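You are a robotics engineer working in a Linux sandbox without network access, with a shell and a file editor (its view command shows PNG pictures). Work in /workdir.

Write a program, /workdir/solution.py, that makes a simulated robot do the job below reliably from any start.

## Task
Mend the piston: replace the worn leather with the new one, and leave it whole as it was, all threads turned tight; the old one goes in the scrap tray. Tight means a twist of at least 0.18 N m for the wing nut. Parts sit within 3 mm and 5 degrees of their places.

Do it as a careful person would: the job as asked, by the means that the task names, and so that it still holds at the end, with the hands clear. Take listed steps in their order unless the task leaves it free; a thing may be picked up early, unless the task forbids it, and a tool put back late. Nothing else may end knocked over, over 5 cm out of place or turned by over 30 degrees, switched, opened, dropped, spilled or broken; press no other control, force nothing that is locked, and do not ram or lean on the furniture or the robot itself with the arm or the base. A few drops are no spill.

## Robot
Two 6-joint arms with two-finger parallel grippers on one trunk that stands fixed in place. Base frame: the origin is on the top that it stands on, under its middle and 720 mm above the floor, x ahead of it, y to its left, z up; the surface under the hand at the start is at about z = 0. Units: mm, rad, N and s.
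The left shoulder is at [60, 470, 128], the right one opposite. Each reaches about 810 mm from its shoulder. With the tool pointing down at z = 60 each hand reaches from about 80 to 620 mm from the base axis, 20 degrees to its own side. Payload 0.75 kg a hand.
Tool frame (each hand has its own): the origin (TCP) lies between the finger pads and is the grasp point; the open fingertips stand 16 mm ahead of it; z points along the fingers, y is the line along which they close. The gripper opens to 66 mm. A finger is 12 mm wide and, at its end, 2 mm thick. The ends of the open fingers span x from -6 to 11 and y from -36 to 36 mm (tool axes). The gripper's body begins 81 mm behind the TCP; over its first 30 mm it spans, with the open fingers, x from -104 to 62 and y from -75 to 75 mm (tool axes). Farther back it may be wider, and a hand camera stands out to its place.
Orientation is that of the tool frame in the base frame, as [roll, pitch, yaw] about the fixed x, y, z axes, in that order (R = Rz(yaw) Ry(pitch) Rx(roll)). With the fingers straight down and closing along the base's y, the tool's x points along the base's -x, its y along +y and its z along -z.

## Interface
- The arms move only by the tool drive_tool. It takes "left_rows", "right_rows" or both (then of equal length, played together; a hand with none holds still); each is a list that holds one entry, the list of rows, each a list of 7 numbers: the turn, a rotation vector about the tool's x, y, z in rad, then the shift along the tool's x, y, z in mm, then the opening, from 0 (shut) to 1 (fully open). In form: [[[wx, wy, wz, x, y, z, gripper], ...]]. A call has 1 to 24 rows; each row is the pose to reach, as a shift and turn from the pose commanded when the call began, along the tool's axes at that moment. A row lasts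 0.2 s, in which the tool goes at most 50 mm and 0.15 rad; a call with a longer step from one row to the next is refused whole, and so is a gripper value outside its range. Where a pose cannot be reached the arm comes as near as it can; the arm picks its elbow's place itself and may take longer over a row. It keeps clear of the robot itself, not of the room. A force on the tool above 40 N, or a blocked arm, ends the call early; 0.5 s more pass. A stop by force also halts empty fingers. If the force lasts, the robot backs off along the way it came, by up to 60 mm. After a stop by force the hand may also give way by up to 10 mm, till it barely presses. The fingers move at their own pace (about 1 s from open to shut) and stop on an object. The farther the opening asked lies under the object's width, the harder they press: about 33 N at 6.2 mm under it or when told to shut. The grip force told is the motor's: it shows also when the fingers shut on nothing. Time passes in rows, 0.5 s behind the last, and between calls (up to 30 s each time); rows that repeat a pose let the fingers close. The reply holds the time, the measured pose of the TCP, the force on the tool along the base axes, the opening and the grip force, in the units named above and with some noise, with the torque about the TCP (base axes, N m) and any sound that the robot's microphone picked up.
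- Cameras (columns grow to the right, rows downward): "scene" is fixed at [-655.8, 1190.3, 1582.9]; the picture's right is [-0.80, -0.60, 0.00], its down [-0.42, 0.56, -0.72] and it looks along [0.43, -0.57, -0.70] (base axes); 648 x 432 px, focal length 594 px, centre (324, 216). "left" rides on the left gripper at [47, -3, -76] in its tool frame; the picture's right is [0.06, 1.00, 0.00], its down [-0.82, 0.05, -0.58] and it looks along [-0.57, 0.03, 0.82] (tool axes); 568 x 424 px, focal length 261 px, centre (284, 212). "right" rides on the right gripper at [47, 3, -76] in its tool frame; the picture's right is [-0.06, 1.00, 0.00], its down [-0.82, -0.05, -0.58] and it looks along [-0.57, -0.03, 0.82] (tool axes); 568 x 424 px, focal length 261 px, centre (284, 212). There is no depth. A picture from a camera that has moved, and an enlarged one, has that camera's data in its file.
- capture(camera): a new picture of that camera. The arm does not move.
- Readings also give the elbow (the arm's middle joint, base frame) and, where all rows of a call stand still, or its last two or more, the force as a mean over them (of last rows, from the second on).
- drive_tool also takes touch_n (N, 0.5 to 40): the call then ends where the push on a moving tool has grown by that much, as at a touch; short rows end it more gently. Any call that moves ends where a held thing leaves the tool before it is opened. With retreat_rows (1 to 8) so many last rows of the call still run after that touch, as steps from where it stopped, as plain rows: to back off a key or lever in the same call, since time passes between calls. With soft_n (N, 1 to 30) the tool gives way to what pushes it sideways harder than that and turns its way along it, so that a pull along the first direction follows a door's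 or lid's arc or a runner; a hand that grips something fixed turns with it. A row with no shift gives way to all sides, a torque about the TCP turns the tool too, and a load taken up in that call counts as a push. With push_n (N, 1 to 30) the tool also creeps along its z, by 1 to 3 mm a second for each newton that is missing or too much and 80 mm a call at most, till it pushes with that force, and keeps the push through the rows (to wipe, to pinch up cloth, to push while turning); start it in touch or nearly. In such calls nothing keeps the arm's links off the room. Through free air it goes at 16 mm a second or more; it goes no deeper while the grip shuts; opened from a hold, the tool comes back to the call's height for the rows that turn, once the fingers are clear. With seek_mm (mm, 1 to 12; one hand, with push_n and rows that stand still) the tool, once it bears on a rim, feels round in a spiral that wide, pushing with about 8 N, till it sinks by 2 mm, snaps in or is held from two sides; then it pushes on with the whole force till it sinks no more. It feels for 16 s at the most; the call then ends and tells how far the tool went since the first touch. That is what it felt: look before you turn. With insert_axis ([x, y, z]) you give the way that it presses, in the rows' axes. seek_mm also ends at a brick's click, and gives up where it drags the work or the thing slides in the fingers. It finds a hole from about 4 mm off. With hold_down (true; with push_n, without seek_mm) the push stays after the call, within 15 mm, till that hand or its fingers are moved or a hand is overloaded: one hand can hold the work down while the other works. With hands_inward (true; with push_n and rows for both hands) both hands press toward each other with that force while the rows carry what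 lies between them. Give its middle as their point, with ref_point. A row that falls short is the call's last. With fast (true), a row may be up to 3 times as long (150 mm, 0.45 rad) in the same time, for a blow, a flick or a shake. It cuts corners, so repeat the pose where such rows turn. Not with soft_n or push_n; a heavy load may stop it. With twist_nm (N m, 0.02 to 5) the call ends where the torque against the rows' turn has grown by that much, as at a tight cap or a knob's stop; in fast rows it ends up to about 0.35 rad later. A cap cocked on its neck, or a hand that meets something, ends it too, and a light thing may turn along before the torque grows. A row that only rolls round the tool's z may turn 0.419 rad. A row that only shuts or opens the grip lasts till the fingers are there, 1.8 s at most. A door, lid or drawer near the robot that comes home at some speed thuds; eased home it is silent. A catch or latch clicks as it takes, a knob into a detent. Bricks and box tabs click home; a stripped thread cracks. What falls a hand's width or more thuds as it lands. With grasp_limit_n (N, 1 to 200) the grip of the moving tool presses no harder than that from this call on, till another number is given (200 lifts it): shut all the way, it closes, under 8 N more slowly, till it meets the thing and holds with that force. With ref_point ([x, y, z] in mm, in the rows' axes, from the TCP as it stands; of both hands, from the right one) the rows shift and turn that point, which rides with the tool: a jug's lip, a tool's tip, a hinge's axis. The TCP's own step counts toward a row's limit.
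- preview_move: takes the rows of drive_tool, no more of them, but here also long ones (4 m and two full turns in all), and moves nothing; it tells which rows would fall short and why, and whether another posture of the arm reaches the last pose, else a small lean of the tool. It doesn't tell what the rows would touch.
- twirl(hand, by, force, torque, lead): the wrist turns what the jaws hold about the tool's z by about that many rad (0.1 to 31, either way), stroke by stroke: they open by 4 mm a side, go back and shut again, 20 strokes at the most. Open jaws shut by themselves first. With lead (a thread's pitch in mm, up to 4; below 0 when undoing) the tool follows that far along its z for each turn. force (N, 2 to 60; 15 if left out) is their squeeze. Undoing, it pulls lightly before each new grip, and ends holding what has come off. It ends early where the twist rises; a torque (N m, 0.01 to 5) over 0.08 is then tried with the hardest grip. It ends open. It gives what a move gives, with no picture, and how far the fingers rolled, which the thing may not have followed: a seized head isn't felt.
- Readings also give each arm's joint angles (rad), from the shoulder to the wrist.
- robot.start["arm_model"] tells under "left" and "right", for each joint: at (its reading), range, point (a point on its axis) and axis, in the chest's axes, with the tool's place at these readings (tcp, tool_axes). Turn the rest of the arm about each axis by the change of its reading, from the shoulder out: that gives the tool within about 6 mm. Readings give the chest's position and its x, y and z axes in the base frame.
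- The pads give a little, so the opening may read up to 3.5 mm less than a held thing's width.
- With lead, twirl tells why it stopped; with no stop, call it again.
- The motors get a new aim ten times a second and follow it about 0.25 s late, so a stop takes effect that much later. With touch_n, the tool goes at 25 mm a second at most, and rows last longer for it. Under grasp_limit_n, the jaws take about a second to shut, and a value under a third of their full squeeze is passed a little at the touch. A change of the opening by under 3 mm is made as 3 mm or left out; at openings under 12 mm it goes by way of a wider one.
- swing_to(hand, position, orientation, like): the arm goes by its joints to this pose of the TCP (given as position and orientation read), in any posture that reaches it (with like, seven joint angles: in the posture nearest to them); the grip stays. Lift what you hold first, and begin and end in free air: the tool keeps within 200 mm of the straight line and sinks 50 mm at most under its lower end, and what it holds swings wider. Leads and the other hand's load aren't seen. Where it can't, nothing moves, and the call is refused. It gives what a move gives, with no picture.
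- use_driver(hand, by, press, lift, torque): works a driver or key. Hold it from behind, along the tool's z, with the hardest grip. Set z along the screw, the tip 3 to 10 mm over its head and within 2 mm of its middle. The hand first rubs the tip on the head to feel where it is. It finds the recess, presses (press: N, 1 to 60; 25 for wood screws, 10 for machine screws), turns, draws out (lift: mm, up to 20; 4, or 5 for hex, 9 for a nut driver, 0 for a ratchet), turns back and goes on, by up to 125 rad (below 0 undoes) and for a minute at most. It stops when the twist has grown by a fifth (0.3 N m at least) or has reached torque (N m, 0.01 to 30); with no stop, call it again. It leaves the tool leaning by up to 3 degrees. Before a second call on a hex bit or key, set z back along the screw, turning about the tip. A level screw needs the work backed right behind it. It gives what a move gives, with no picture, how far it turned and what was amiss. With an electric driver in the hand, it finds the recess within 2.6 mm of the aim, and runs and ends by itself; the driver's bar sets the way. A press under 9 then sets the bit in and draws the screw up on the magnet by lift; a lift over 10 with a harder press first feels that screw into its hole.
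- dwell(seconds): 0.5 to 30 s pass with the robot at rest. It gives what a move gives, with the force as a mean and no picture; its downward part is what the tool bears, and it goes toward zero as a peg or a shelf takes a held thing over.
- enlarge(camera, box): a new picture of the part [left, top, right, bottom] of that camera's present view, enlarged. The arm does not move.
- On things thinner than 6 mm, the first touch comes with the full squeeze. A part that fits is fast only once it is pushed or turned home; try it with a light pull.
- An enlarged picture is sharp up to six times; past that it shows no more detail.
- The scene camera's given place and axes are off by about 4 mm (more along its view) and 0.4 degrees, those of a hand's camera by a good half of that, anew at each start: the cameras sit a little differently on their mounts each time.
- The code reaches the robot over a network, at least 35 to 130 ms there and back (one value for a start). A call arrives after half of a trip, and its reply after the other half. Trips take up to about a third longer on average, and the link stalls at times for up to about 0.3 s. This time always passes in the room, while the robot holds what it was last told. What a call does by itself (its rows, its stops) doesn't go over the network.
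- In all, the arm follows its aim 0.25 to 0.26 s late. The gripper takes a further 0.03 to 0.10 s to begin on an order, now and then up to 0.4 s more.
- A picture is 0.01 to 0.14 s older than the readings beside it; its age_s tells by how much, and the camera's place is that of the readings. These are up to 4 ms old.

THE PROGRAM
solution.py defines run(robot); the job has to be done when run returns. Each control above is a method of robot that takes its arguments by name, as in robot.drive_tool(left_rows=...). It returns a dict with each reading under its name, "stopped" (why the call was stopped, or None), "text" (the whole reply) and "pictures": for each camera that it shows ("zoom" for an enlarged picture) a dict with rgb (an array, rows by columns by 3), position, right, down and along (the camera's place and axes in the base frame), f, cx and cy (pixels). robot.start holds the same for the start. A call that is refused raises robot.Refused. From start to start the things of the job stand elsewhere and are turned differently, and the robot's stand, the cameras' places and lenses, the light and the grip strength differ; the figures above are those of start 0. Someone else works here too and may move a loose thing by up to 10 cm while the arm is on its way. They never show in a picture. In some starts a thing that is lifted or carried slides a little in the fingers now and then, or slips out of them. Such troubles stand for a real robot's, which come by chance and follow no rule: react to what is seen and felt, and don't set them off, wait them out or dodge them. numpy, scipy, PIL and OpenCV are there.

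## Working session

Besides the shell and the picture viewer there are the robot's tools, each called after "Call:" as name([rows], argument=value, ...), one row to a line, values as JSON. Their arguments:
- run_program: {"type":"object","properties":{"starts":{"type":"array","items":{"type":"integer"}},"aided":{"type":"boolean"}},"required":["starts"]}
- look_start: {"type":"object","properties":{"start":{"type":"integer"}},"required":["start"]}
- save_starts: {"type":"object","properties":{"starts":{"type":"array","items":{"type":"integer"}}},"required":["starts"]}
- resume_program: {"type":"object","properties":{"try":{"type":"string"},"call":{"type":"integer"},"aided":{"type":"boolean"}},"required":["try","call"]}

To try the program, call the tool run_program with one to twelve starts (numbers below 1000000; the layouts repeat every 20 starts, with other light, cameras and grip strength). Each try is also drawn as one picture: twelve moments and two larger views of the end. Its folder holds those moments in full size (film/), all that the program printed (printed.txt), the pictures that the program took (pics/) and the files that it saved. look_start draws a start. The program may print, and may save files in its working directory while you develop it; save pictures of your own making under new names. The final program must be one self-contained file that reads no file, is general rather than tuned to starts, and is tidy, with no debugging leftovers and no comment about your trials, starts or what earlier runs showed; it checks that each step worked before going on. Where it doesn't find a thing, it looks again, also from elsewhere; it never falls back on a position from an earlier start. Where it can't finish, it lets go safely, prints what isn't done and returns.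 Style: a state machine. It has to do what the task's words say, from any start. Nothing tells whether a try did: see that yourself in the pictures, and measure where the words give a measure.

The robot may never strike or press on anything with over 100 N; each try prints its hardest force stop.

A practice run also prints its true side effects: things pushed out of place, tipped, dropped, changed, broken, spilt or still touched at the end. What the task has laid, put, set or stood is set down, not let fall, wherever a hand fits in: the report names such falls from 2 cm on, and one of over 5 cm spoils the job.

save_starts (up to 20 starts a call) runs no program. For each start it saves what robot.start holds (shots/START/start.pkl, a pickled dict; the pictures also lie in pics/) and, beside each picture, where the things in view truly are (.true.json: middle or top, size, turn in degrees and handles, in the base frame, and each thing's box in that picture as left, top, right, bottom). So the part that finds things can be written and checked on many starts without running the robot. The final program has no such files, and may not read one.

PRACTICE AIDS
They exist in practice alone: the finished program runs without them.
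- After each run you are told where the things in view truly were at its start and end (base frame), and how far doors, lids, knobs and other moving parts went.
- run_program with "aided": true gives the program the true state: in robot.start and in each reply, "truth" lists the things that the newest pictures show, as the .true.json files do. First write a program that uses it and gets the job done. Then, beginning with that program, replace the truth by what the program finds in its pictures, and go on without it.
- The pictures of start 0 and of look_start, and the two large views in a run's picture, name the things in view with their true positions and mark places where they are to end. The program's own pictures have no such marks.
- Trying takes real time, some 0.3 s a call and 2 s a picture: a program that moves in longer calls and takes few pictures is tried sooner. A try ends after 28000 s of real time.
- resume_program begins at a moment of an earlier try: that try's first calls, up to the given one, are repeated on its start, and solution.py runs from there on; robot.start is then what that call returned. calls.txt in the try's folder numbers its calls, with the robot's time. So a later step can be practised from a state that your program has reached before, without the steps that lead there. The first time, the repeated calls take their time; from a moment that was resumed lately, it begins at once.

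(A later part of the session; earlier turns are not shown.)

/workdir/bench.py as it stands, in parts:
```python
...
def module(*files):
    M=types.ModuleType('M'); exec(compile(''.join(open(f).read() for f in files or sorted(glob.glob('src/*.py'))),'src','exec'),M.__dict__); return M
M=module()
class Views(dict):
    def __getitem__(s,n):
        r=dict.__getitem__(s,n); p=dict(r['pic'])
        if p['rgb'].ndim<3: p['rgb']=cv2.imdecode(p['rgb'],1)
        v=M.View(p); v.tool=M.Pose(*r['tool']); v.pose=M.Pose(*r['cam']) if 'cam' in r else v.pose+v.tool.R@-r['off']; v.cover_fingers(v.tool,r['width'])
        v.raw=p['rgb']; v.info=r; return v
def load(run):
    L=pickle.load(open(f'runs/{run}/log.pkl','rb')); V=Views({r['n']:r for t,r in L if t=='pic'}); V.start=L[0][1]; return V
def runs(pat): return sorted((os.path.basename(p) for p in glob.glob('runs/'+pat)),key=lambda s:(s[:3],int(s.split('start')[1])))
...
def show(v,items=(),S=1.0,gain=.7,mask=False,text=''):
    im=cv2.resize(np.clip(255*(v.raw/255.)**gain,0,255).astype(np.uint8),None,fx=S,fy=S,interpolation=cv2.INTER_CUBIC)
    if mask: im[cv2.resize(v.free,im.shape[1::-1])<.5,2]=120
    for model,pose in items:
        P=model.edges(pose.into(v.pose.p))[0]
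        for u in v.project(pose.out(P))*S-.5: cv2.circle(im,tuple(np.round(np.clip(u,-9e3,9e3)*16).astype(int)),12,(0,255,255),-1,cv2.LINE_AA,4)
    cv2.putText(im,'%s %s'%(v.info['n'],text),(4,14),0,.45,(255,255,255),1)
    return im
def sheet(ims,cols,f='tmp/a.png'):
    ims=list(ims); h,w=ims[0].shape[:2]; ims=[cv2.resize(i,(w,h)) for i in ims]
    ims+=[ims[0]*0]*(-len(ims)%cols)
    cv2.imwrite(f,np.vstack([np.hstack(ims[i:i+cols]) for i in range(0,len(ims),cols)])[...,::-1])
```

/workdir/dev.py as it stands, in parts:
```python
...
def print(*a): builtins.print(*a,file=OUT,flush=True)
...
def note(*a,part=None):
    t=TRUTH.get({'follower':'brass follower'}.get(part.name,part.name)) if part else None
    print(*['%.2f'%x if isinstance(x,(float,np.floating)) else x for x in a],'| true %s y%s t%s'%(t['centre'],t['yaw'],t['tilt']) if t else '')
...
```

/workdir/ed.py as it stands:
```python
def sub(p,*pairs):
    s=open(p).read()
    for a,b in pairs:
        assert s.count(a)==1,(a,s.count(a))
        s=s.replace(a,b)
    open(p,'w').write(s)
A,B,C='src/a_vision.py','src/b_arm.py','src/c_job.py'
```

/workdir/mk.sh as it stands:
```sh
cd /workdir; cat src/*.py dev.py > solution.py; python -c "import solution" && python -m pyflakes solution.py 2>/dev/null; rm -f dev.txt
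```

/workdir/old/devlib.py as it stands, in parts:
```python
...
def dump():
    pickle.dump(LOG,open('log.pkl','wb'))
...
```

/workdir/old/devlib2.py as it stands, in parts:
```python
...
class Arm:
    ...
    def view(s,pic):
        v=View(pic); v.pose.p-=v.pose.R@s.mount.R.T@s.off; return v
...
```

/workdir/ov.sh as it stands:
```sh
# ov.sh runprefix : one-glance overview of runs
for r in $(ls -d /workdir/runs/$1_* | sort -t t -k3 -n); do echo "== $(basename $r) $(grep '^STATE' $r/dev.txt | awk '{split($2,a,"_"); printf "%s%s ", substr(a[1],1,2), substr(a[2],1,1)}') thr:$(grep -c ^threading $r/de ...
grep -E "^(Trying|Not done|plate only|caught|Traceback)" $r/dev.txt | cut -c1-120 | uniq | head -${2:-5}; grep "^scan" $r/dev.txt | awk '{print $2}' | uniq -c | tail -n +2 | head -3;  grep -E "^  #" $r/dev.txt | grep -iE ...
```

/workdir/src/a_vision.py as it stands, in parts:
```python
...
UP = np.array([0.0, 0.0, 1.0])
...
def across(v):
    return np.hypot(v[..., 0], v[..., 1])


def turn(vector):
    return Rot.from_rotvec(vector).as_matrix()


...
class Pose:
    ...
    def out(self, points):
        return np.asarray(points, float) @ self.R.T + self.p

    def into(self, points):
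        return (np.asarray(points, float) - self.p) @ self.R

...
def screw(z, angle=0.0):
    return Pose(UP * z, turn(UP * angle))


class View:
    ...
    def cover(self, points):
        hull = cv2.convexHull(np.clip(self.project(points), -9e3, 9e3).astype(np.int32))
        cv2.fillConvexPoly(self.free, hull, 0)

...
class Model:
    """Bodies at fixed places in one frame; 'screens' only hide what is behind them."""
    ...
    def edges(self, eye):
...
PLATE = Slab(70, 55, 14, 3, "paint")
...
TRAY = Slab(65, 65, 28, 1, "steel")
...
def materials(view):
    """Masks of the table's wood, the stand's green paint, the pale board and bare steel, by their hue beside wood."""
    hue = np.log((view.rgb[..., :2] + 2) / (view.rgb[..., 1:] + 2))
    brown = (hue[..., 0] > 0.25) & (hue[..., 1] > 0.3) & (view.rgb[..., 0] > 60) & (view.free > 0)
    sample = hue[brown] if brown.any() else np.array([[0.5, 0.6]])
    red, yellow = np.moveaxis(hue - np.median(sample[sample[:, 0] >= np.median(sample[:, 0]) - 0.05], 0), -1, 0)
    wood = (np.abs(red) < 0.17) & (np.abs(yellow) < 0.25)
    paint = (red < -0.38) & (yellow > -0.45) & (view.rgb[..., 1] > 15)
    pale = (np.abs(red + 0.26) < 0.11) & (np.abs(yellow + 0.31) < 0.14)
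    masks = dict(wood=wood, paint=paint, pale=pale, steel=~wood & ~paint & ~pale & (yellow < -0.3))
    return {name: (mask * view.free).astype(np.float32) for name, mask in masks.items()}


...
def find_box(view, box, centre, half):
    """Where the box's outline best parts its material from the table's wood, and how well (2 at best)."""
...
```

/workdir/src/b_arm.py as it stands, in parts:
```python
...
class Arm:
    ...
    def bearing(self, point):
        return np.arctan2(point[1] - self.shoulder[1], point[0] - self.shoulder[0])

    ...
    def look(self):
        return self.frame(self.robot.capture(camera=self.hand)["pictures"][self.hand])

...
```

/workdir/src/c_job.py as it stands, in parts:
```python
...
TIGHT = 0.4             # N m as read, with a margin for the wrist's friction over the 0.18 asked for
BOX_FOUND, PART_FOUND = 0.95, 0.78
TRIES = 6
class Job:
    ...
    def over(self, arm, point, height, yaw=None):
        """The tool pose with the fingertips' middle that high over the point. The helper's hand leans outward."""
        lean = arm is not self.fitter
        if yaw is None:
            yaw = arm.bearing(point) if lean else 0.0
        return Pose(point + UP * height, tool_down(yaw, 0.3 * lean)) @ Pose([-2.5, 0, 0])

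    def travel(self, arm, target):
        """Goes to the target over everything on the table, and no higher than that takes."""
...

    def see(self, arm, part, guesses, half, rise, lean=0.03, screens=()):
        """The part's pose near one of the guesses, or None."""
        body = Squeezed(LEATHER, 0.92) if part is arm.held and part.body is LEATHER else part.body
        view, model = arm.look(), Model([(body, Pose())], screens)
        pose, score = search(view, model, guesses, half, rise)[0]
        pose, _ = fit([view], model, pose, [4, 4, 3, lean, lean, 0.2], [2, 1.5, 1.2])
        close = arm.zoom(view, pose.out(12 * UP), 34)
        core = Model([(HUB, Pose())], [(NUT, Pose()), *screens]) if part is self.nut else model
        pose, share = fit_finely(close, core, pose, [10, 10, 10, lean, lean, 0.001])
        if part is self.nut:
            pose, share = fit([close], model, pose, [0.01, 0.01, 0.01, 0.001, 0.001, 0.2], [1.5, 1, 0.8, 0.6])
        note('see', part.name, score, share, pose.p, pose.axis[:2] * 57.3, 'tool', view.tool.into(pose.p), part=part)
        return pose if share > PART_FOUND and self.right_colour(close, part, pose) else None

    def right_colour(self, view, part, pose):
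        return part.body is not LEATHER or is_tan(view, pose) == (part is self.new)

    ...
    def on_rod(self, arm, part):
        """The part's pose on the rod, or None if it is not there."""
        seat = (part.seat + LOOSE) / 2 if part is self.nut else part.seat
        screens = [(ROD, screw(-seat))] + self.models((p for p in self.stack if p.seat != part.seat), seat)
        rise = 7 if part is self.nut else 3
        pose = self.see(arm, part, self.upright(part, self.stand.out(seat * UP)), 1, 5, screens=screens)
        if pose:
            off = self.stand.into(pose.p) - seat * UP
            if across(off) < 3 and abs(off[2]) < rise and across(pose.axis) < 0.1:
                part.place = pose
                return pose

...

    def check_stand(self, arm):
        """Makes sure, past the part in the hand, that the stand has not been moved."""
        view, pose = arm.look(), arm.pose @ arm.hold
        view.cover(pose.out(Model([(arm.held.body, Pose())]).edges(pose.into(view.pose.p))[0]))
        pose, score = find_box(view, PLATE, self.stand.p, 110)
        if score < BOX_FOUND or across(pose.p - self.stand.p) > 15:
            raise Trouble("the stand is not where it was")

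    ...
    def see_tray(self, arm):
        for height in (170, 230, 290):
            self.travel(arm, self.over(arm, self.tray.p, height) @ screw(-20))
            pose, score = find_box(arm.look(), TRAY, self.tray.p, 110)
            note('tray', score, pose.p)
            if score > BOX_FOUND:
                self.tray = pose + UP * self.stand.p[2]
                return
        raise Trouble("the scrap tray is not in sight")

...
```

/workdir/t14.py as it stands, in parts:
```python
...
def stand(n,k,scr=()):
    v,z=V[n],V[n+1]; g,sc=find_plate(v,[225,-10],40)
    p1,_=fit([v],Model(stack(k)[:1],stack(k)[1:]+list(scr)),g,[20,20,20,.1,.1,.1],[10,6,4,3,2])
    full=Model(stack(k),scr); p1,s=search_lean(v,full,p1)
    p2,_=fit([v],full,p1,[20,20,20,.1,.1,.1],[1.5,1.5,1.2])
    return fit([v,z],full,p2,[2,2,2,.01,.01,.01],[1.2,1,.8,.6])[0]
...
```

View /workdir/tmp/a.png

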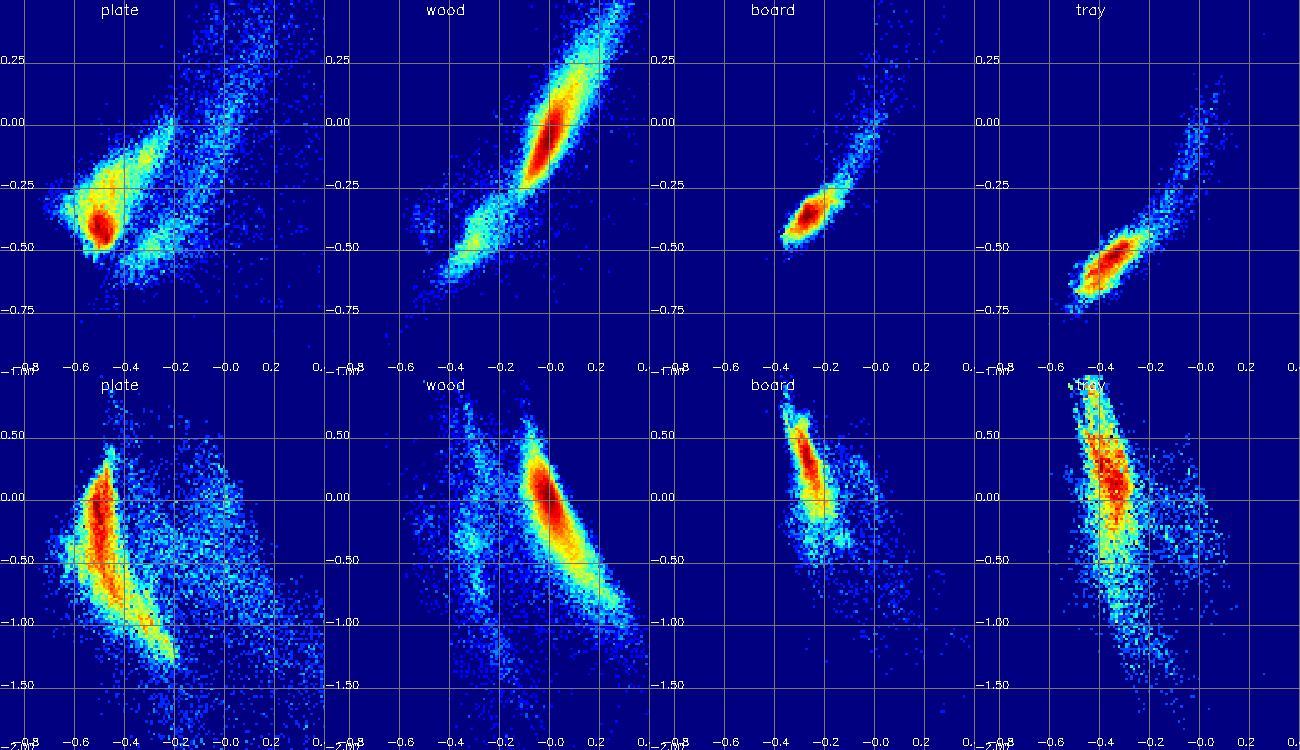

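```bash
cd /workdir && python - <<'E'
from ed import *
sub(A,('''    wood = (np.abs(red) < 0.17) & (np.abs(yellow) < 0.25)
    paint = (red < -0.38) & (yellow > -0.45) & (view.rgb[..., 1] > 15)
    pale = (np.abs(red + 0.26) < 0.11) & (np.abs(yellow + 0.31) < 0.14)
''','''    green = 0.75 * yellow - red     # much the same in light and shade
    wood = (np.abs(red - 0.1) < 0.23) & (np.abs(green) < 0.2)
    paint = (red < -0.15) & (green > 0.1) & (view.rgb[..., 1] > 15)
    pale = ~paint & (np.abs(red + 0.255) < 0.125) & (yellow > -0.45)
'''))
E
cat > t32.py <<'E'
from bench import *
import sys
O=module('old/src_023/a_vision.py')
res=[]
for run in runs('02[014]_*')[int(sys.argv[1])::2]:
    V=load(run); I=lambda n: dict.__getitem__(V,n)
    ns=[n for n in V if I(n)['who'].startswith(('look<see_stand','look<free_spot','look<see_tray'))][::3]+[n for n in V if I(n)['who'].startswith('look<survey')]
    T={}
    for n in V: T.update(I(n)['truth'])
    for n in ns:
        v=V[n]; who=v.info['who'].split('<')[1]
        for key,name,box,w in (('plate','clamped piston rod','PLATE','see_stand'),('board','spares board','BOARD','free_spot'),('tray','scrap tray','TRAY','see_tray')):
            if who not in (w,'survey'): continue
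            c=np.array(T[name]['centre'],float); row=[who,key,run,n]
            for X in (O,M):
                p,s=X.find_box(v,getattr(X,box),*((c,60) if who!='survey' else (v.tool.p+[50,0,0],200))); row+=[s,M.across(p.p-c)]
            res.append(row)
pickle.dump(res,open('tmp/r%s.pkl'%sys.argv[1],'wb'))
E
cat > t32b.py <<'E'
from bench import *
res=sum((pickle.load(open('tmp/r%d.pkl'%i,'rb')) for i in (0,1)),[])
for k in sorted({tuple(r[:2]) for r in res}):
    x=np.array([r[4:] for r in res if tuple(r[:2])==k])
    for nm,c in (('old',0),('new',2)):
        ok=x[:,c+1]<35; print(k,nm,len(x),'right',ok.sum(),np.percentile(x[ok,c],[0,5,50]),'wrong max',x[~ok,c].max() if (~ok).any() else '-')
E
nproc; (python t32.py 0 & python t32.py 1; wait); python t32b.py
```

```text
2
('free_spot', 'board') old 52 right 52 [1.33 1.39 1.56] wrong max -
('free_spot', 'board') new 52 right 52 [1.31 1.39 1.57] wrong max -
('see_stand', 'plate') old 222 right 222 [0.62 0.83 1.32] wrong max -
('see_stand', 'plate') new 222 right 222 [1.26 1.39 1.53] wrong max -
('see_tray', 'tray') old 27 right 27 [0.92 1.23 1.75] wrong max -
('see_tray', 'tray') new 27 right 27 [0.95 1.41 1.77] wrong max -
('survey', 'board') old 52 right 25 [1.2  1.24 1.35] wrong max 1.205029845237732
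('survey', 'board') new 52 right 26 [1.29 1.33 1.41] wrong max 0.8884369730949402
('survey', 'plate') old 52 right 50 [0.75 1.17 1.55] wrong max 1.4707152843475342
('survey', 'plate') new 52 right 50 [1.35 1.44 1.65] wrong max 1.510009527206421
('survey', 'tray') old 52 right 26 [1.33 1.35 1.61] wrong max 0.9460834264755249
('survey', 'tray') new 52 right 26 [1.43 1.48 1.69] wrong max 0.9180760979652405
```

```bash
cd /workdir && python - <<'E'
from bench import *
res=sum((pickle.load(open('tmp/r%d.pkl'%i,'rb')) for i in (0,1)),[])
for r in res:
    if (r[7]>30 and r[6]>.9) or (r[7]<35 and r[6]<1.28): print(r[:4],np.array(r[4:]))
V=load('024_start35'); I=lambda n: dict.__getitem__(V,n)
ns=[n for n in V if 'in_tray' in I(n)['who']]; print([(n,I(n)['who']) for n in ns])
ims=[show(V[n],mask=False) for n in ns if I(n)['who'].startswith('look<see<')][:3]
for r in res:
    if r[7]<35 and r[6]<1.0: ims.append(show(load(r[2])[r[3]]))
sheet(ims,2)
E
```

```text
['survey', 'plate', '020_start4', 5] [ 1.47 41.87  1.51 41.89]
['survey', 'tray', '024_start34', 5] [ 1.34 33.47  1.49 31.49]
['see_tray', 'tray', '024_start38', 276] [ 0.92  2.    0.95 24.33]
['survey', 'plate', '024_start38', 8] [ 1.53 33.19  1.51 31.55]
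['see_stand', 'plate', '021_start10', 367] [0.97 2.83 1.26 2.83]
['survey', 'plate', '021_start14', 5] [ 1.59 30.8   1.63 30.8 ]
['survey', 'tray', '021_start14', 5] [ 1.51 30.98  1.48 30.98]
['survey', 'plate', '024_start44', 5] [ 0.88 41.19  1.45 41.19]
['survey', 'tray', '024_start44', 8] [ 0.95 66.55  0.92 66.55]
[(277, 'look<see_tray<in_tray'), (278, 'look<see<in_tray'), (279, 'zoom<see<in_tray'), (634, 'look<see_tray<in_tray'), (635, 'look<see<in_tray'), (636, 'zoom<see<in_tray'), (638, 'look<see_tray<in_tray'), (639, 'look<see<in_tray'), (640, 'zoom<see<in_tray'), (674, 'look<see_tray<in_tray'), (675, 'look<see<in_tray'), (676, 'zoom<see<in_tray'), (695, 'look<see_tray<in_tray'), (696, 'look<see<in_tray'), (697, 'zoom<see<in_tray')]
```

View /workdir/tmp/a.png

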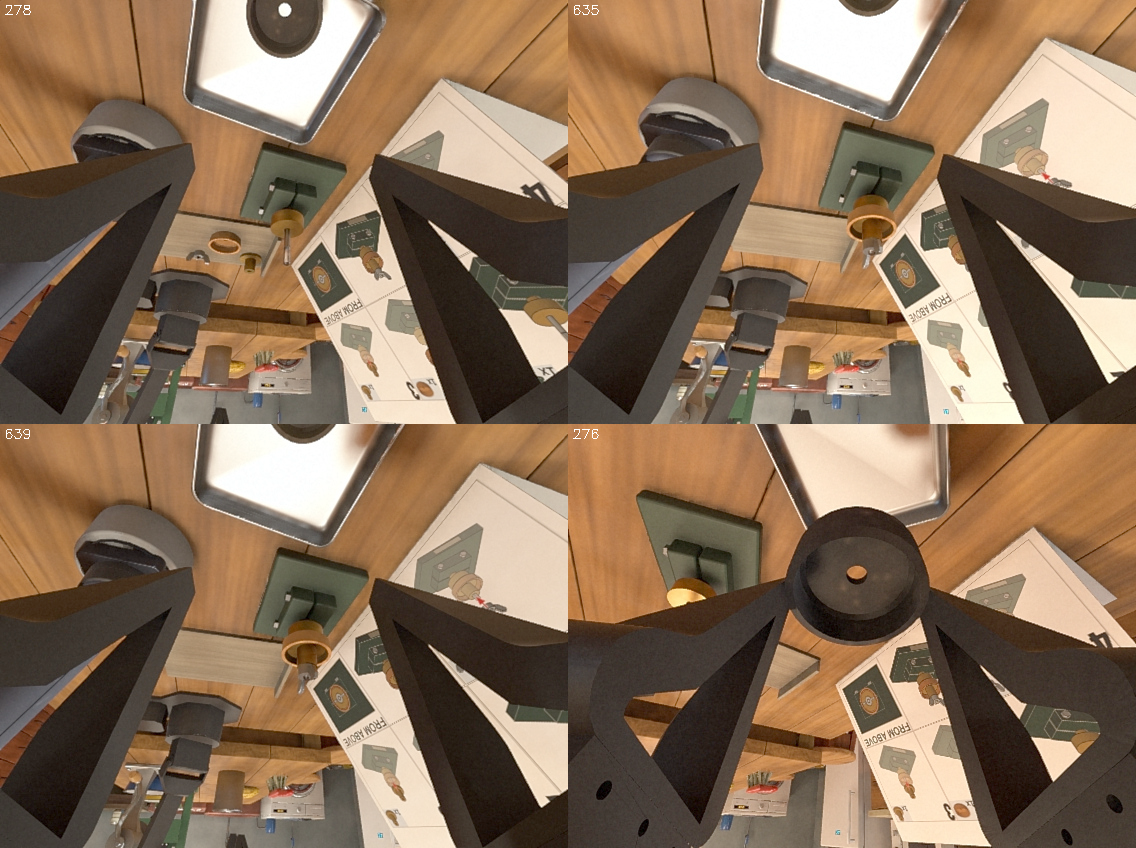

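```bash
cd /workdir && python - <<'E'
from ed import *
sub(C,('BOX_FOUND, PART_FOUND = 0.95, 0.78','BOX_FOUND = 1.0         # the least score of a box\'s outline\nPART_FOUND = 0.7        # the least share of a part\'s edges that has to be seen\nPART_ON_ROD = 0.8       # the same on the rod, whose own edges lend some'),
('def see(self, arm, part, guesses, half, rise, lean=0.03, screens=()):','def see(self, arm, part, guesses, half, rise, lean=0.03, screens=(), least=PART_FOUND):'),
('return pose if share > PART_FOUND and self.right_colour(close, part, pose) else None','return pose if share > least and self.right_colour(close, part, pose) else None'),
('1, 5, screens=screens)','1, 5, screens=screens, least=PART_ON_ROD)'),
('''    def check_stand(self, arm):
        """Makes sure, past the part in the hand, that the stand has not been moved."""
        view, pose = arm.look(), arm.pose @ arm.hold
        view.cover(pose.out(Model([(arm.held.body, Pose())]).edges(pose.into(view.pose.p))[0]))
        pose, score = find_box(view, PLATE, self.stand.p, 110)
''','''    def look_past(self, arm):
        """A view in which the part in the hand, if there is one, counts for nothing."""
        view = arm.look()
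        if arm.held:
            pose = arm.pose @ arm.hold
            view.cover(pose.out(Model([(arm.held.body, Pose())]).edges(pose.into(view.pose.p))[0]))
        return view

    def check_stand(self, arm):
        pose, score = find_box(self.look_past(arm), PLATE, self.stand.p, 110)
        note('check', score, pose.p - self.stand.p)
'''),
('''        for height in (170, 230, 290):
            self.travel(arm, self.over(arm, self.tray.p, height) @ screw(-20))
            pose, score = find_box(arm.look(), TRAY, self.tray.p, 110)
''','''        """Measures the tray from a little behind and beside it, where the hand does not hide it."""
        for height in (180, 240, 290):
            back = turn(UP * arm.bearing(self.tray.p)) @ [-0.4 * height, -60 * arm.side, 0]
            self.travel(arm, self.over(arm, self.tray.p + back, height))
            pose, score = find_box(self.look_past(arm), TRAY, self.tray.p, 110)
'''))
E
sh mk.sh
```

```text
(no output)
```

Call:
run_program(starts=[34,40,45,46,47,48,49,50,51,53,55,58], aided=true)

```text
start 34: the program ran to its end; ended at 875 s after 642 calls; force stops 0; side effects: none; picture: runs/025_start34/film.png
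truly, at the start (base frame, mm): clamped piston rod middle [203.0, -38.0, 59.0], turned -110.0 degrees; new leather middle [184.0, -182.0, 17.0], turned -137.0 degrees; brass follower middle [203.0, -39.0, 89.0], turned -110.0 degrees; wing nut middle [203.0, -38.0, 115.0], turned -110.0 degrees; worn leather middle [203.0, -39.0, 79.0], turned -110.0 degrees; plunger scrap top [195.0, 127.0, 4.0], turned -89.0 degrees; piston leaflet middle [425.0, -5.0, 133.0], turned -89.0 degrees; scrap tray middle [195.0, 127.0, 14.0], turned -89.0 degrees; spares board middle [184.0, -227.0, 15.0], turned -88.0 degrees
truly, at the end (base frame, mm): clamped piston rod middle [203.0, -38.0, 59.0], turned -110.0 degrees; new leather middle [203.0, -38.0, 79.0], turned -137.0 degrees; brass follower middle [202.0, -38.0, 89.0], turned -112.0 degrees; wing nut middle [203.0, -38.0, 115.0], turned 127.0 degrees; worn leather middle [205.0, 125.0, 13.0], turned -103.0 degrees; plunger scrap top [195.0, 127.0, 4.0], turned -89.0 degrees; spares board middle [184.0, -227.0, 15.0], turned -88.0 degrees; scrap tray middle [195.0, 127.0, 14.0], turned -89.0 degrees; piston leaflet middle [425.0, -5.0, 133.0], turned -89.0 degrees
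truly, parts that move: mailer right inner wall turns from 90 (shut) to 0 (open) degrees: 0 at the start, 0 to 0 on the way, 0 at the end; mailer right outer wall turns from 90 (shut) to 0 (open) degrees: 0 at the start, 0 to 0 on the way, 0 at the end

start 40: the program ran to its end; ended at 868 s after 677 calls; force stops 0; side effects: none; picture: runs/025_start40/film.png
truly, at the start (base frame, mm): clamped piston rod middle [274.0, -16.0, 59.0], turned -143.0 degrees; new leather middle [290.0, -202.0, 17.0], turned 136.0 degrees; brass follower middle [274.0, -16.0, 89.0], turned -143.0 degrees; wing nut middle [274.0, -16.0, 115.0], turned -143.0 degrees; worn leather middle [274.0, -16.0, 79.0], turned -143.0 degrees; plunger scrap top [262.0, 168.0, 4.0], turned -96.0 degrees; scrap tray middle [262.0, 168.0, 14.0], turned -96.0 degrees; piston leaflet middle [533.0, 4.0, 133.0], turned -96.0 degrees; spares board middle [255.0, -243.0, 15.0], turned -70.0 degrees
truly, at the end (base frame, mm): clamped piston rod middle [274.0, -15.0, 59.0], turned -143.0 degrees; new leather middle [274.0, -15.0, 79.0], turned 135.0 degrees; brass follower middle [273.0, -15.0, 89.0], turned -149.0 degrees; wing nut middle [274.0, -15.0, 115.0], turned 138.0 degrees; worn leather middle [270.0, 166.0, 13.0], turned -132.0 degrees; plunger scrap top [262.0, 168.0, 4.0], turned -96.0 degrees; spares board middle [255.0, -243.0, 15.0], turned -70.0 degrees; scrap tray middle [262.0, 168.0, 14.0], turned -96.0 degrees

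start 45: the program ran to its end; ended at 921 s after 663 calls; force stops 0; side effects: none; picture: runs/025_start45/film.png
truly, at the start (base frame, mm): clamped piston rod middle [262.0, -27.0, 59.0], turned -57.0 degrees; new leather middle [219.0, -181.0, 17.0], turned -13.0 degrees; brass follower middle [262.0, -27.0, 89.0], turned -57.0 degrees; wing nut middle [262.0, -27.0, 115.0], turned -57.0 degrees; worn leather middle [262.0, -27.0, 79.0], turned -57.0 degrees; plunger scrap top [169.0, 159.0, 4.0], turned -92.0 degrees; piston leaflet middle [469.0, -51.0, 133.0], turned -90.0 degrees; spares board middle [228.0, -219.0, 15.0], turned -94.0 degrees; scrap tray middle [169.0, 159.0, 14.0], turned -92.0 degrees
truly, at the end (base frame, mm): clamped piston rod middle [262.0, -26.0, 59.0], turned -57.0 degrees; new leather middle [263.0, -25.0, 79.0], turned -14.0 degrees; brass follower middle [262.0, -25.0, 89.0], turned -65.0 degrees; wing nut middle [262.0, -26.0, 115.0], turned 135.0 degrees; worn leather middle [170.0, 161.0, 13.0], turned -62.0 degrees; plunger scrap top [169.0, 159.0, 4.0], turned -92.0 degrees; spares board middle [228.0, -219.0, 15.0], turned -94.0 degrees; scrap tray middle [169.0, 159.0, 14.0], turned -92.0 degrees; piston leaflet middle [469.0, -51.0, 133.0], turned -90.0 degrees
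truly, parts that move: mailer right inner wall turns from 90 (shut) to 0 (open) degrees: 0 at the start, 0 to 0 on the way, 0 at the end; mailer right outer wall turns from 90 (shut) to 0 (open) degrees: 0 at the start, 0 to 0 on the way, 0 at the end; mailer left outer wall turns from 90 (shut) to 0 (open) degrees: 0 at the start, 0 to 0 on the way, 0 at the end; mailer left inner wall turns from 90 (shut) to 0 (open) degrees: 0 at the start, 0 to 0 on the way, 0 at the end

start 46: the program ran to its end; ended at 786 s after 611 calls; force stops 0; side effects: none; picture: runs/025_start46/film.png
truly, at the start (base frame, mm): clamped piston rod middle [201.0, -42.0, 59.0], turned -95.0 degrees; new leather middle [191.0, -194.0, 17.0], turned 150.0 degrees; brass follower middle [201.0, -42.0, 89.0], turned -95.0 degrees; wing nut middle [201.0, -42.0, 115.0], turned -95.0 degrees; worn leather middle [201.0, -42.0, 79.0], turned -95.0 degrees; plunger scrap top [158.0, 134.0, 4.0], turned -111.0 degrees; piston leaflet middle [445.0, -73.0, 133.0], turned -90.0 degrees; spares board middle [220.0, -217.0, 15.0], turned -92.0 degrees; scrap tray middle [158.0, 134.0, 14.0], turned -111.0 degrees
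truly, at the end (base frame, mm): clamped piston rod middle [201.0, -42.0, 59.0], turned -95.0 degrees; new leather middle [201.0, -41.0, 79.0], turned 148.0 degrees; brass follower middle [201.0, -41.0, 89.0], turned -98.0 degrees; wing nut middle [201.0, -42.0, 115.0], turned 132.0 degrees; worn leather middle [162.0, 131.0, 13.0], turned -93.0 degrees; plunger scrap top [158.0, 134.0, 4.0], turned -111.0 degrees; spares board middle [220.0, -217.0, 15.0], turned -92.0 degrees; scrap tray middle [158.0, 134.0, 14.0], turned -111.0 degrees; piston leaflet middle [445.0, -73.0, 133.0], turned -90.0 degrees

start 47: the program ran to its end; ended at 856 s after 875 calls; force stops 0; side effects: none; picture: runs/025_start47/film.png
truly, at the start (base frame, mm): clamped piston rod middle [200.0, -18.0, 59.0], turned -97.0 degrees; new leather middle [320.0, -190.0, 17.0], turned 149.0 degrees; brass follower middle [200.0, -18.0, 89.0], turned -97.0 degrees; wing nut middle [200.0, -18.0, 115.0], turned -97.0 degrees; worn leather middle [200.0, -18.0, 79.0], turned -97.0 degrees; plunger scrap top [242.0, 155.0, 4.0], turned -91.0 degrees; spares board middle [274.0, -200.0, 15.0], turned -87.0 degrees; scrap tray middle [242.0, 155.0, 14.0], turned -91.0 degrees; piston leaflet middle [530.0, -3.0, 133.0], turned -82.0 degrees
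truly, at the end (base frame, mm): clamped piston rod middle [200.0, -18.0, 59.0], turned -97.0 degrees; new leather middle [200.0, -17.0, 79.0], turned 153.0 degrees; brass follower middle [220.0, -194.0, 28.0], turned -107.0 degrees; wing nut middle [225.0, -163.0, 19.0], turned -175.0 degrees; worn leather middle [244.0, 148.0, 13.0], turned -89.0 degrees; plunger scrap top [242.0, 155.0, 4.0], turned -91.0 degrees; spares board middle [274.0, -200.0, 15.0], turned -87.0 degrees; scrap tray middle [242.0, 155.0, 14.0], turned -91.0 degrees

start 48: the program ran to its end; ended at 896 s after 649 calls; force stops 0; side effects: none; picture: runs/025_start48/film.png
truly, at the start (base frame, mm): clamped piston rod middle [189.0, -19.0, 59.0], turned -112.0 degrees; new leather middle [250.0, -179.0, 17.0], turned 169.0 degrees; brass follower middle [189.0, -19.0, 89.0], turned -112.0 degrees; wing nut middle [189.0, -19.0, 115.0], turned -112.0 degrees; worn leather middle [189.0, -19.0, 79.0], turned -112.0 degrees; plunger scrap top [192.0, 156.0, 4.0], turned -90.0 degrees; piston leaflet middle [449.0, -55.0, 133.0], turned -91.0 degrees; spares board middle [217.0, -204.0, 15.0], turned -90.0 degrees; scrap tray middle [192.0, 156.0, 14.0], turned -90.0 degrees
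truly, at the end (base frame, mm): clamped piston rod middle [189.0, -19.0, 59.0], turned -112.0 degrees; new leather middle [188.0, -19.0, 79.0], turned 168.0 degrees; brass follower middle [188.0, -19.0, 89.0], turned -109.0 degrees; wing nut middle [189.0, -19.0, 115.0], turned 155.0 degrees; worn leather middle [194.0, 150.0, 13.0], turned -109.0 degrees; plunger scrap top [192.0, 156.0, 4.0], turned -90.0 degrees; spares board middle [217.0, -204.0, 15.0], turned -90.0 degrees; scrap tray middle [192.0, 156.0, 14.0], turned -90.0 degrees; piston leaflet middle [449.0, -55.0, 133.0], turned -91.0 degrees
truly, parts that move: mailer right inner wall turns from 90 (shut) to 0 (open) degrees: 0 at the start, 0 to 0 on the way, 0 at the end; mailer right outer wall turns from 90 (shut) to 0 (open) degrees: 0 at the start, 0 to 0 on the way, 0 at the end; mailer left outer wall turns from 90 (shut) to 0 (open) degrees: 0 at the start, 0 to 0 on the way, 0 at the end; mailer left inner wall turns from 90 (shut) to 0 (open) degrees: 0 at the start, 0 to 0 on the way, 0 at the end

start 49: the program ran to its end; ended at 828 s after 624 calls; force stops 0; side effects: none; picture: runs/025_start49/film.png
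truly, at the start (base frame, mm): clamped piston rod middle [170.0, -26.0, 59.0], turned -110.0 degrees; new leather middle [183.0, -203.0, 17.0], turned -143.0 degrees; brass follower middle [170.0, -26.0, 89.0], turned -110.0 degrees; wing nut middle [170.0, -26.0, 115.0], turned -110.0 degrees; worn leather middle [170.0, -26.0, 79.0], turned -110.0 degrees; plunger scrap top [158.0, 181.0, 4.0], turned -106.0 degrees; piston leaflet middle [472.0, -2.0, 133.0], turned -88.0 degrees; spares board middle [214.0, -225.0, 15.0], turned -82.0 degrees; scrap tray middle [158.0, 181.0, 14.0], turned -106.0 degrees
truly, at the end (base frame, mm): clamped piston rod middle [170.0, -26.0, 59.0], turned -110.0 degrees; new leather middle [170.0, -25.0, 79.0], turned -137.0 degrees; brass follower middle [170.0, -25.0, 89.0], turned -112.0 degrees; wing nut middle [170.0, -26.0, 115.0], turned 140.0 degrees; worn leather middle [158.0, 180.0, 13.0], turned -101.0 degrees; plunger scrap top [158.0, 181.0, 4.0], turned -106.0 degrees; spares board middle [214.0, -225.0, 15.0], turned -82.0 degrees; scrap tray middle [158.0, 181.0, 14.0], turned -106.0 degrees; white collecting cup middle [515.0, 445.0, 25.0], turned -90.0 degrees
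truly, parts that move: mailer right inner wall turns from 90 (shut) to 0 (open) degrees: 0 at the start, 0 to 0 on the way, 0 at the end; mailer right outer wall turns from 90 (shut) to 0 (open) degrees: 0 at the start, 0 to 0 on the way, 0 at the end; mailer left outer wall turns from 90 (shut) to 0 (open) degrees: 0 at the start, 0 to 0 on the way, 0 at the end; mailer left inner wall turns from 90 (shut) to 0 (open) degrees: 0 at the start, 0 to 0 on the way, 0 at the end

start 50: the program ran to its end; ended at 828 s after 619 calls; force stops 0; side effects: none; picture: runs/025_start50/film.png
truly, at the start (base frame, mm): clamped piston rod middle [219.0, -37.0, 59.0], turned -69.0 degrees; new leather middle [344.0, -200.0, 17.0], turned 49.0 degrees; brass follower middle [220.0, -37.0, 89.0], turned -69.0 degrees; wing nut middle [219.0, -37.0, 115.0], turned -69.0 degrees; worn leather middle [220.0, -37.0, 79.0], turned -69.0 degrees; plunger scrap top [261.0, 138.0, 4.0], turned -96.0 degrees; scrap tray middle [261.0, 138.0, 14.0], turned -96.0 degrees; spares board middle [320.0, -228.0, 15.0], turned -90.0 degrees; piston leaflet middle [555.0, -28.0, 133.0], turned -88.0 degrees
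truly, at the end (base frame, mm): clamped piston rod middle [219.0, -37.0, 59.0], turned -69.0 degrees; new leather middle [219.0, -36.0, 79.0], turned 45.0 degrees; brass follower middle [219.0, -37.0, 89.0], turned -72.0 degrees; wing nut middle [219.0, -37.0, 115.0], turned 135.0 degrees; worn leather middle [264.0, 140.0, 13.0], turned -50.0 degrees; plunger scrap top [261.0, 138.0, 4.0], turned -96.0 degrees; scrap tray middle [261.0, 138.0, 14.0], turned -96.0 degrees; spares board middle [320.0, -228.0, 15.0], turned -90.0 degrees

start 51: the program ran to its end; ended at 920 s after 715 calls; force stops 0; side effects: none; picture: runs/025_start51/film.png
truly, at the start (base frame, mm): clamped piston rod middle [280.0, -13.0, 59.0], turned -92.0 degrees; new leather middle [190.0, -187.0, 17.0], turned 93.0 degrees; brass follower middle [280.0, -13.0, 89.0], turned -93.0 degrees; wing nut middle [280.0, -13.0, 115.0], turned -92.0 degrees; worn leather middle [280.0, -13.0, 79.0], turned -93.0 degrees; plunger scrap top [156.0, 157.0, 4.0], turned -100.0 degrees; piston leaflet middle [460.0, -20.0, 133.0], turned -88.0 degrees; spares board middle [204.0, -209.0, 15.0], turned -92.0 degrees; scrap tray middle [156.0, 157.0, 14.0], turned -100.0 degrees
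truly, at the end (base frame, mm): clamped piston rod middle [280.0, -13.0, 59.0], turned -93.0 degrees; new leather middle [280.0, -12.0, 79.0], turned 96.0 degrees; brass follower middle [279.0, -12.0, 89.0], turned -93.0 degrees; wing nut middle [280.0, -13.0, 115.0], turned 115.0 degrees; worn leather middle [164.0, 156.0, 13.0], turned -100.0 degrees; plunger scrap top [156.0, 157.0, 4.0], turned -100.0 degrees; spares board middle [204.0, -209.0, 15.0], turned -92.0 degrees; scrap tray middle [156.0, 157.0, 14.0], turned -100.0 degrees; piston leaflet middle [460.0, -20.0, 133.0], turned -88.0 degrees

start 53: the program ran to its end; ended at 897 s after 666 calls; force stops 0; side effects: none; picture: runs/025_start53/film.png
truly, at the start (base frame, mm): clamped piston rod middle [274.0, -43.0, 59.0], turned -73.0 degrees; new leather middle [166.0, -199.0, 17.0], turned -83.0 degrees; brass follower middle [274.0, -43.0, 89.0], turned -73.0 degrees; wing nut middle [274.0, -43.0, 115.0], turned -73.0 degrees; worn leather middle [274.0, -43.0, 79.0], turned -73.0 degrees; plunger scrap top [204.0, 131.0, 4.0], turned -99.0 degrees; piston leaflet middle [466.0, -24.0, 133.0], turned -89.0 degrees; scrap tray middle [204.0, 131.0, 14.0], turned -99.0 degrees; spares board middle [197.0, -224.0, 15.0], turned -89.0 degrees
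truly, at the end (base frame, mm): clamped piston rod middle [274.0, -43.0, 59.0], turned -73.0 degrees; new leather middle [275.0, -42.0, 79.0], turned -76.0 degrees; brass follower middle [274.0, -42.0, 89.0], turned -68.0 degrees; wing nut middle [274.0, -43.0, 115.0], turned 77.0 degrees; worn leather middle [206.0, 135.0, 13.0], turned -74.0 degrees; plunger scrap top [204.0, 131.0, 4.0], turned -99.0 degrees; spares board middle [197.0, -224.0, 15.0], turned -89.0 degrees; scrap tray middle [204.0, 131.0, 14.0], turned -99.0 degrees; piston leaflet middle [466.0, -24.0, 133.0], turned -89.0 degrees; white collecting cup middle [515.0, 445.0, 25.0], turned -90.0 degrees
truly, parts that move: mailer right outer wall turns from 90 (shut) to 0 (open) degrees: 0 at the start, 0 to 0 on the way, 0 at the end; mailer right inner wall turns from 90 (shut) to 0 (open) degrees: 0 at the start, 0 to 0 on the way, 0 at the end

start 55: the program ran to its end; ended at 868 s after 627 calls; force stops 0; side effects: none; picture: runs/025_start55/film.png
truly, at the start (base frame, mm): clamped piston rod middle [191.0, -27.0, 59.0], turned -92.0 degrees; new leather middle [124.0, -180.0, 17.0], turned 168.0 degrees; brass follower middle [191.0, -27.0, 89.0], turned -92.0 degrees; wing nut middle [191.0, -27.0, 115.0], turned -92.0 degrees; worn leather middle [191.0, -27.0, 79.0], turned -92.0 degrees; plunger scrap top [125.0, 140.0, 4.0], turned -96.0 degrees; piston leaflet middle [371.0, -47.0, 133.0], turned -91.0 degrees; scrap tray middle [125.0, 140.0, 14.0], turned -96.0 degrees; spares board middle [105.0, -208.0, 15.0], turned -88.0 degrees
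truly, at the end (base frame, mm): clamped piston rod middle [190.0, -27.0, 59.0], turned -92.0 degrees; new leather middle [190.0, -26.0, 79.0], turned 164.0 degrees; brass follower middle [190.0, -27.0, 89.0], turned -92.0 degrees; wing nut middle [190.0, -27.0, 115.0], turned 149.0 degrees; worn leather middle [121.0, 137.0, 13.0], turned -96.0 degrees; plunger scrap top [125.0, 140.0, 4.0], turned -96.0 degrees; spares board middle [105.0, -208.0, 15.0], turned -88.0 degrees; scrap tray middle [125.0, 140.0, 14.0], turned -96.0 degrees; piston leaflet middle [371.0, -47.0, 133.0], turned -91.0 degrees; white collecting cup middle [415.0, 445.0, 25.0], turned -90.0 degrees

start 58: the program ran to its end; ended at 848 s after 623 calls; force stops 0; side effects: none; picture: runs/025_start58/film.png
truly, at the start (base frame, mm): clamped piston rod middle [188.0, -34.0, 59.0], turned -72.0 degrees; new leather middle [270.0, -185.0, 17.0], turned 91.0 degrees; brass follower middle [188.0, -34.0, 89.0], turned -72.0 degrees; wing nut middle [188.0, -34.0, 115.0], turned -72.0 degrees; worn leather middle [188.0, -34.0, 79.0], turned -72.0 degrees; plunger scrap top [262.0, 158.0, 4.0], turned -127.0 degrees; scrap tray middle [262.0, 158.0, 14.0], turned -127.0 degrees; spares board middle [284.0, -219.0, 15.0], turned -93.0 degrees; piston leaflet middle [554.0, 4.0, 133.0], turned -86.0 degrees
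truly, at the end (base frame, mm): clamped piston rod middle [188.0, -34.0, 59.0], turned -73.0 degrees; new leather middle [188.0, -34.0, 79.0], turned 91.0 degrees; brass follower middle [187.0, -34.0, 89.0], turned -70.0 degrees; wing nut middle [188.0, -34.0, 115.0], turned 117.0 degrees; worn leather middle [260.0, 157.0, 13.0], turned -55.0 degrees; plunger scrap top [262.0, 158.0, 4.0], turned -127.0 degrees; spares board middle [284.0, -219.0, 15.0], turned -93.0 degrees; scrap tray middle [262.0, 158.0, 14.0], turned -127.0 degrees
```

```bash
cd /workdir && sh ov.sh 025; grep -vE "^  #" runs/025_start47/dev.txt | awk '/STATE FIT_FOLLOWER/{f=1} f' | cut -c1-150 | head -34; grep -h "^tray" runs/025_*/dev.txt | awk '{print $2}' | sort | head -3;  grep -h "^check" runs/025_*/dev.txt | awk '{print $2}' | sort | head -3
```

```text
== 025_start34 SU UN PAN PAF SCL SCL FIL FIL FIF FIF FIN FIN SCD TI IN  thr:3 tw:0.59 1
caught 94.49 | true [203.0, -38.0, 105.0] y-137.0 t2
== 025_start40 SU UN PAN PAF SCL SCL FIL FIL FIF FIF FIN FIN SCD TI IN  thr:3 tw:0.79 1
== 025_start45 SU UN PAN PAF SCL SCL FIL FIL FIF FIF FIN FIN SCD TI IN  thr:4 tw:0.81 1
== 025_start46 SU UN PAN PAF SCL SCL FIL FIL FIF FIF FIN FIN SCD TI IN  thr:3 tw:0.80 1
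== 025_start47 SU UN PAN PAF SCL SCL SCL SCL FIL FIL FIF FIF FIF FIF FIF FIF  thr:1 tw: 0
Trying to put the worn leather in the scrap tray: the worn leather slipped from the fingers.
plate only 0.51 [203.06 -12.13 117.33] 
plate only 0.63 [202.98 -10.72 118.12] 
plate only 0.84 [202.23 -12.42 118.45] 
Trying to put the worn leather in the scrap tray: the fingers missed the worn leather.
    145 follower
== 025_start48 SU UN PAN PAF SCL SCL FIL FIL FIF FIF FIN FIN SCD TI IN  thr:4 tw:0.76 1
== 025_start49 SU UN PAN PAF SCL SCL FIL FIL FIF FIF FIN FIN SCD TI IN  thr:3 tw:0.64 1
== 025_start50 SU UN PAN PAF SCL SCL FIL FIL FIF FIF FIN FIN SCD TI IN  thr:3 tw:0.79 1
== 025_start51 SU UN PAN PAF SCL SCL FIL FIL FIF FIF FIN FIN SCD TI SCD TI IN  thr:3 tw:0.83 1
== 025_start53 SU UN PAN PAF SCL SCL FIL FIL FIF FIF FIN FIN SCD TI IN  thr:3 tw:0.82 1
caught 90.25 | true [274.0, -43.0, 105.0] y-77.0 t2
== 025_start55 SU UN PAN PAF SCL SCL FIL FIL FIF FIF FIN FIN SCD TI IN  thr:3 tw:0.59 1
== 025_start58 SU UN PAN PAF SCL SCL FIL FIL FIF FIF FIN FIN SCD TI IN  thr:3 tw:0.57 1
STATE FIT_FOLLOWER 
stand 1.45 0.96 [195.84 -13.13 120.55] [ 0.11 -0.02] 
see follower 0.31 0.61 [192.42 -12.39  83.58] [ 0.2  -0.45] tool [ 6.69 -0.98 68.25] | true [225.0, -243.0, 23.0] y-98.0 t0
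see follower 0.80 0.97 [ 222.16 -238.79    8.26] [ 0.45 -0.26] tool [ 2.21 -0.02 80.65] | true [225.0, -243.0, 23.0] y-98.0 t0
see follower 0.88 0.98 [ 222.58 -238.92    8.49] [ 0.42 -0.27] tool [ 0.92  0.22 58.66] | true [225.0, -243.0, 23.0] y-98.0 t0
Trying to fit the follower: the follower slipped from the fingers.
STATE FIT_FOLLOWER 
stand 1.50 0.95 [196.08 -13.04 120.05] [ 0.11 -0.06] 
stand 1.44 0.96 [196.15 -12.98 120.3 ] [-0.11  0.01] 
see follower 0.31 0.60 [196.42 -12.57  68.05] [0.36 0.09] tool [ 1.79  1.37 83.54] | true [220.0, -194.0, 28.0] y-107.0 t17
see follower 0.58 0.58 [ 220.28 -194.44    7.48] [-0.66 -0.24] tool [ -0.53 -12.14  82.58] | true [220.0, -194.0, 28.0] y-107.0 t17
scan follower 0.50 0.47 0.69 [ 216.54 -185.95    6.3 ] | true [220.0, -194.0, 28.0] y-107.0 t17
scan follower 0.31 0.21 0.57 [ 213.75 -173.47    6.29] | true [220.0, -194.0, 28.0] y-107.0 t17
scan follower 0.30 0.22 0.51 [ 215.78 -158.61    6.3 ] | true [220.0, -194.0, 28.0] y-107.0 t17
scan follower 0.27 0.18 0.45 [ 207.65 -193.28    6.31] | true [220.0, -194.0, 28.0] y-107.0 t17
scan follower 0.23 0.14 0.23 [ 172.91 -256.6     6.29] | true [220.0, -194.0, 28.0] y-107.0 t17
scan follower 0.20 0.09 0.12 [ 340.65 -138.01    6.31] | true [220.0, -194.0, 28.0] y-107.0 t17
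scan follower 0.51 0.50 0.57 [ 216.65 -194.88    6.31] | true [220.0, -194.0, 28.0] y-107.0 t17
scan follower 0.24 0.59 0.71 [ 215.67 -187.37    6.33] | true [220.0, -194.0, 28.0] y-107.0 t17
see follower 0.59 0.58 [ 219.46 -193.61    8.54] [-0.01 -1.1 ] tool [-0.91 -6.45 93.34] | true [220.0, -194.0, 28.0] y-107.0 t17
scan follower 0.19 0.14 0.22 [340.25 -88.98   6.32] | true [220.0, -194.0, 28.0] y-107.0 t17
scan follower 0.17 0.09 0.21 [ 427.64 -184.59    6.33] | true [220.0, -194.0, 28.0] y-107.0 t17
scan follower 0.17 0.19 0.37 [448.44 -59.93   6.28] | true [220.0, -194.0, 28.0] y-107.0 t17
scan follower 0.17 0.10 0.19 [ 358.9  -245.05    6.31] | true [220.0, -194.0, 28.0] y-107.0 t17
scan follower 0.17 0.10 0.21 [ 425.39 -160.88    6.3 ] | true [220.0, -194.0, 28.0] y-107.0 t17
scan follower 0.17 0.07 0.11 [ 446.57 -232.87    6.31] | true [220.0, -194.0, 28.0] y-107.0 t17
scan follower 0.52 0.34 0.62 [ 217.08 -189.69    6.34] | true [220.0, -194.0, 28.0] y-107.0 t17
scan follower 0.45 0.26 0.53 [ 202.8  -185.12    6.32] | true [220.0, -194.0, 28.0] y-107.0 t17
scan follower 0.38 0.28 0.62 [ 215.91 -181.62    6.28] | true [220.0, -194.0, 28.0] y-107.0 t17
scan follower 0.26 0.21 0.33 [172.99 -95.84   6.32] | true [220.0, -194.0, 28.0] y-107.0 t17
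scan follower 0.23 0.11 0.23 [ 139.11 -196.7     6.32] | true [220.0, -194.0, 28.0] y-107.0 t17
scan follower 0.22 0.17 0.29 [ 214.78 -103.45    6.35] | true [220.0, -194.0, 28.0] y-107.0 t17
scan follower 0.42 0.28 0.50 [233.46 156.08   6.33] | true [220.0, -194.0, 28.0] y-107.0 t17
scan follower 0.30 0.26 0.47 [225.19 143.63   6.27] | true [220.0, -194.0, 28.0] y-107.0 t17
1.29
1.29
1.40
1.59
1.61
1.66
```

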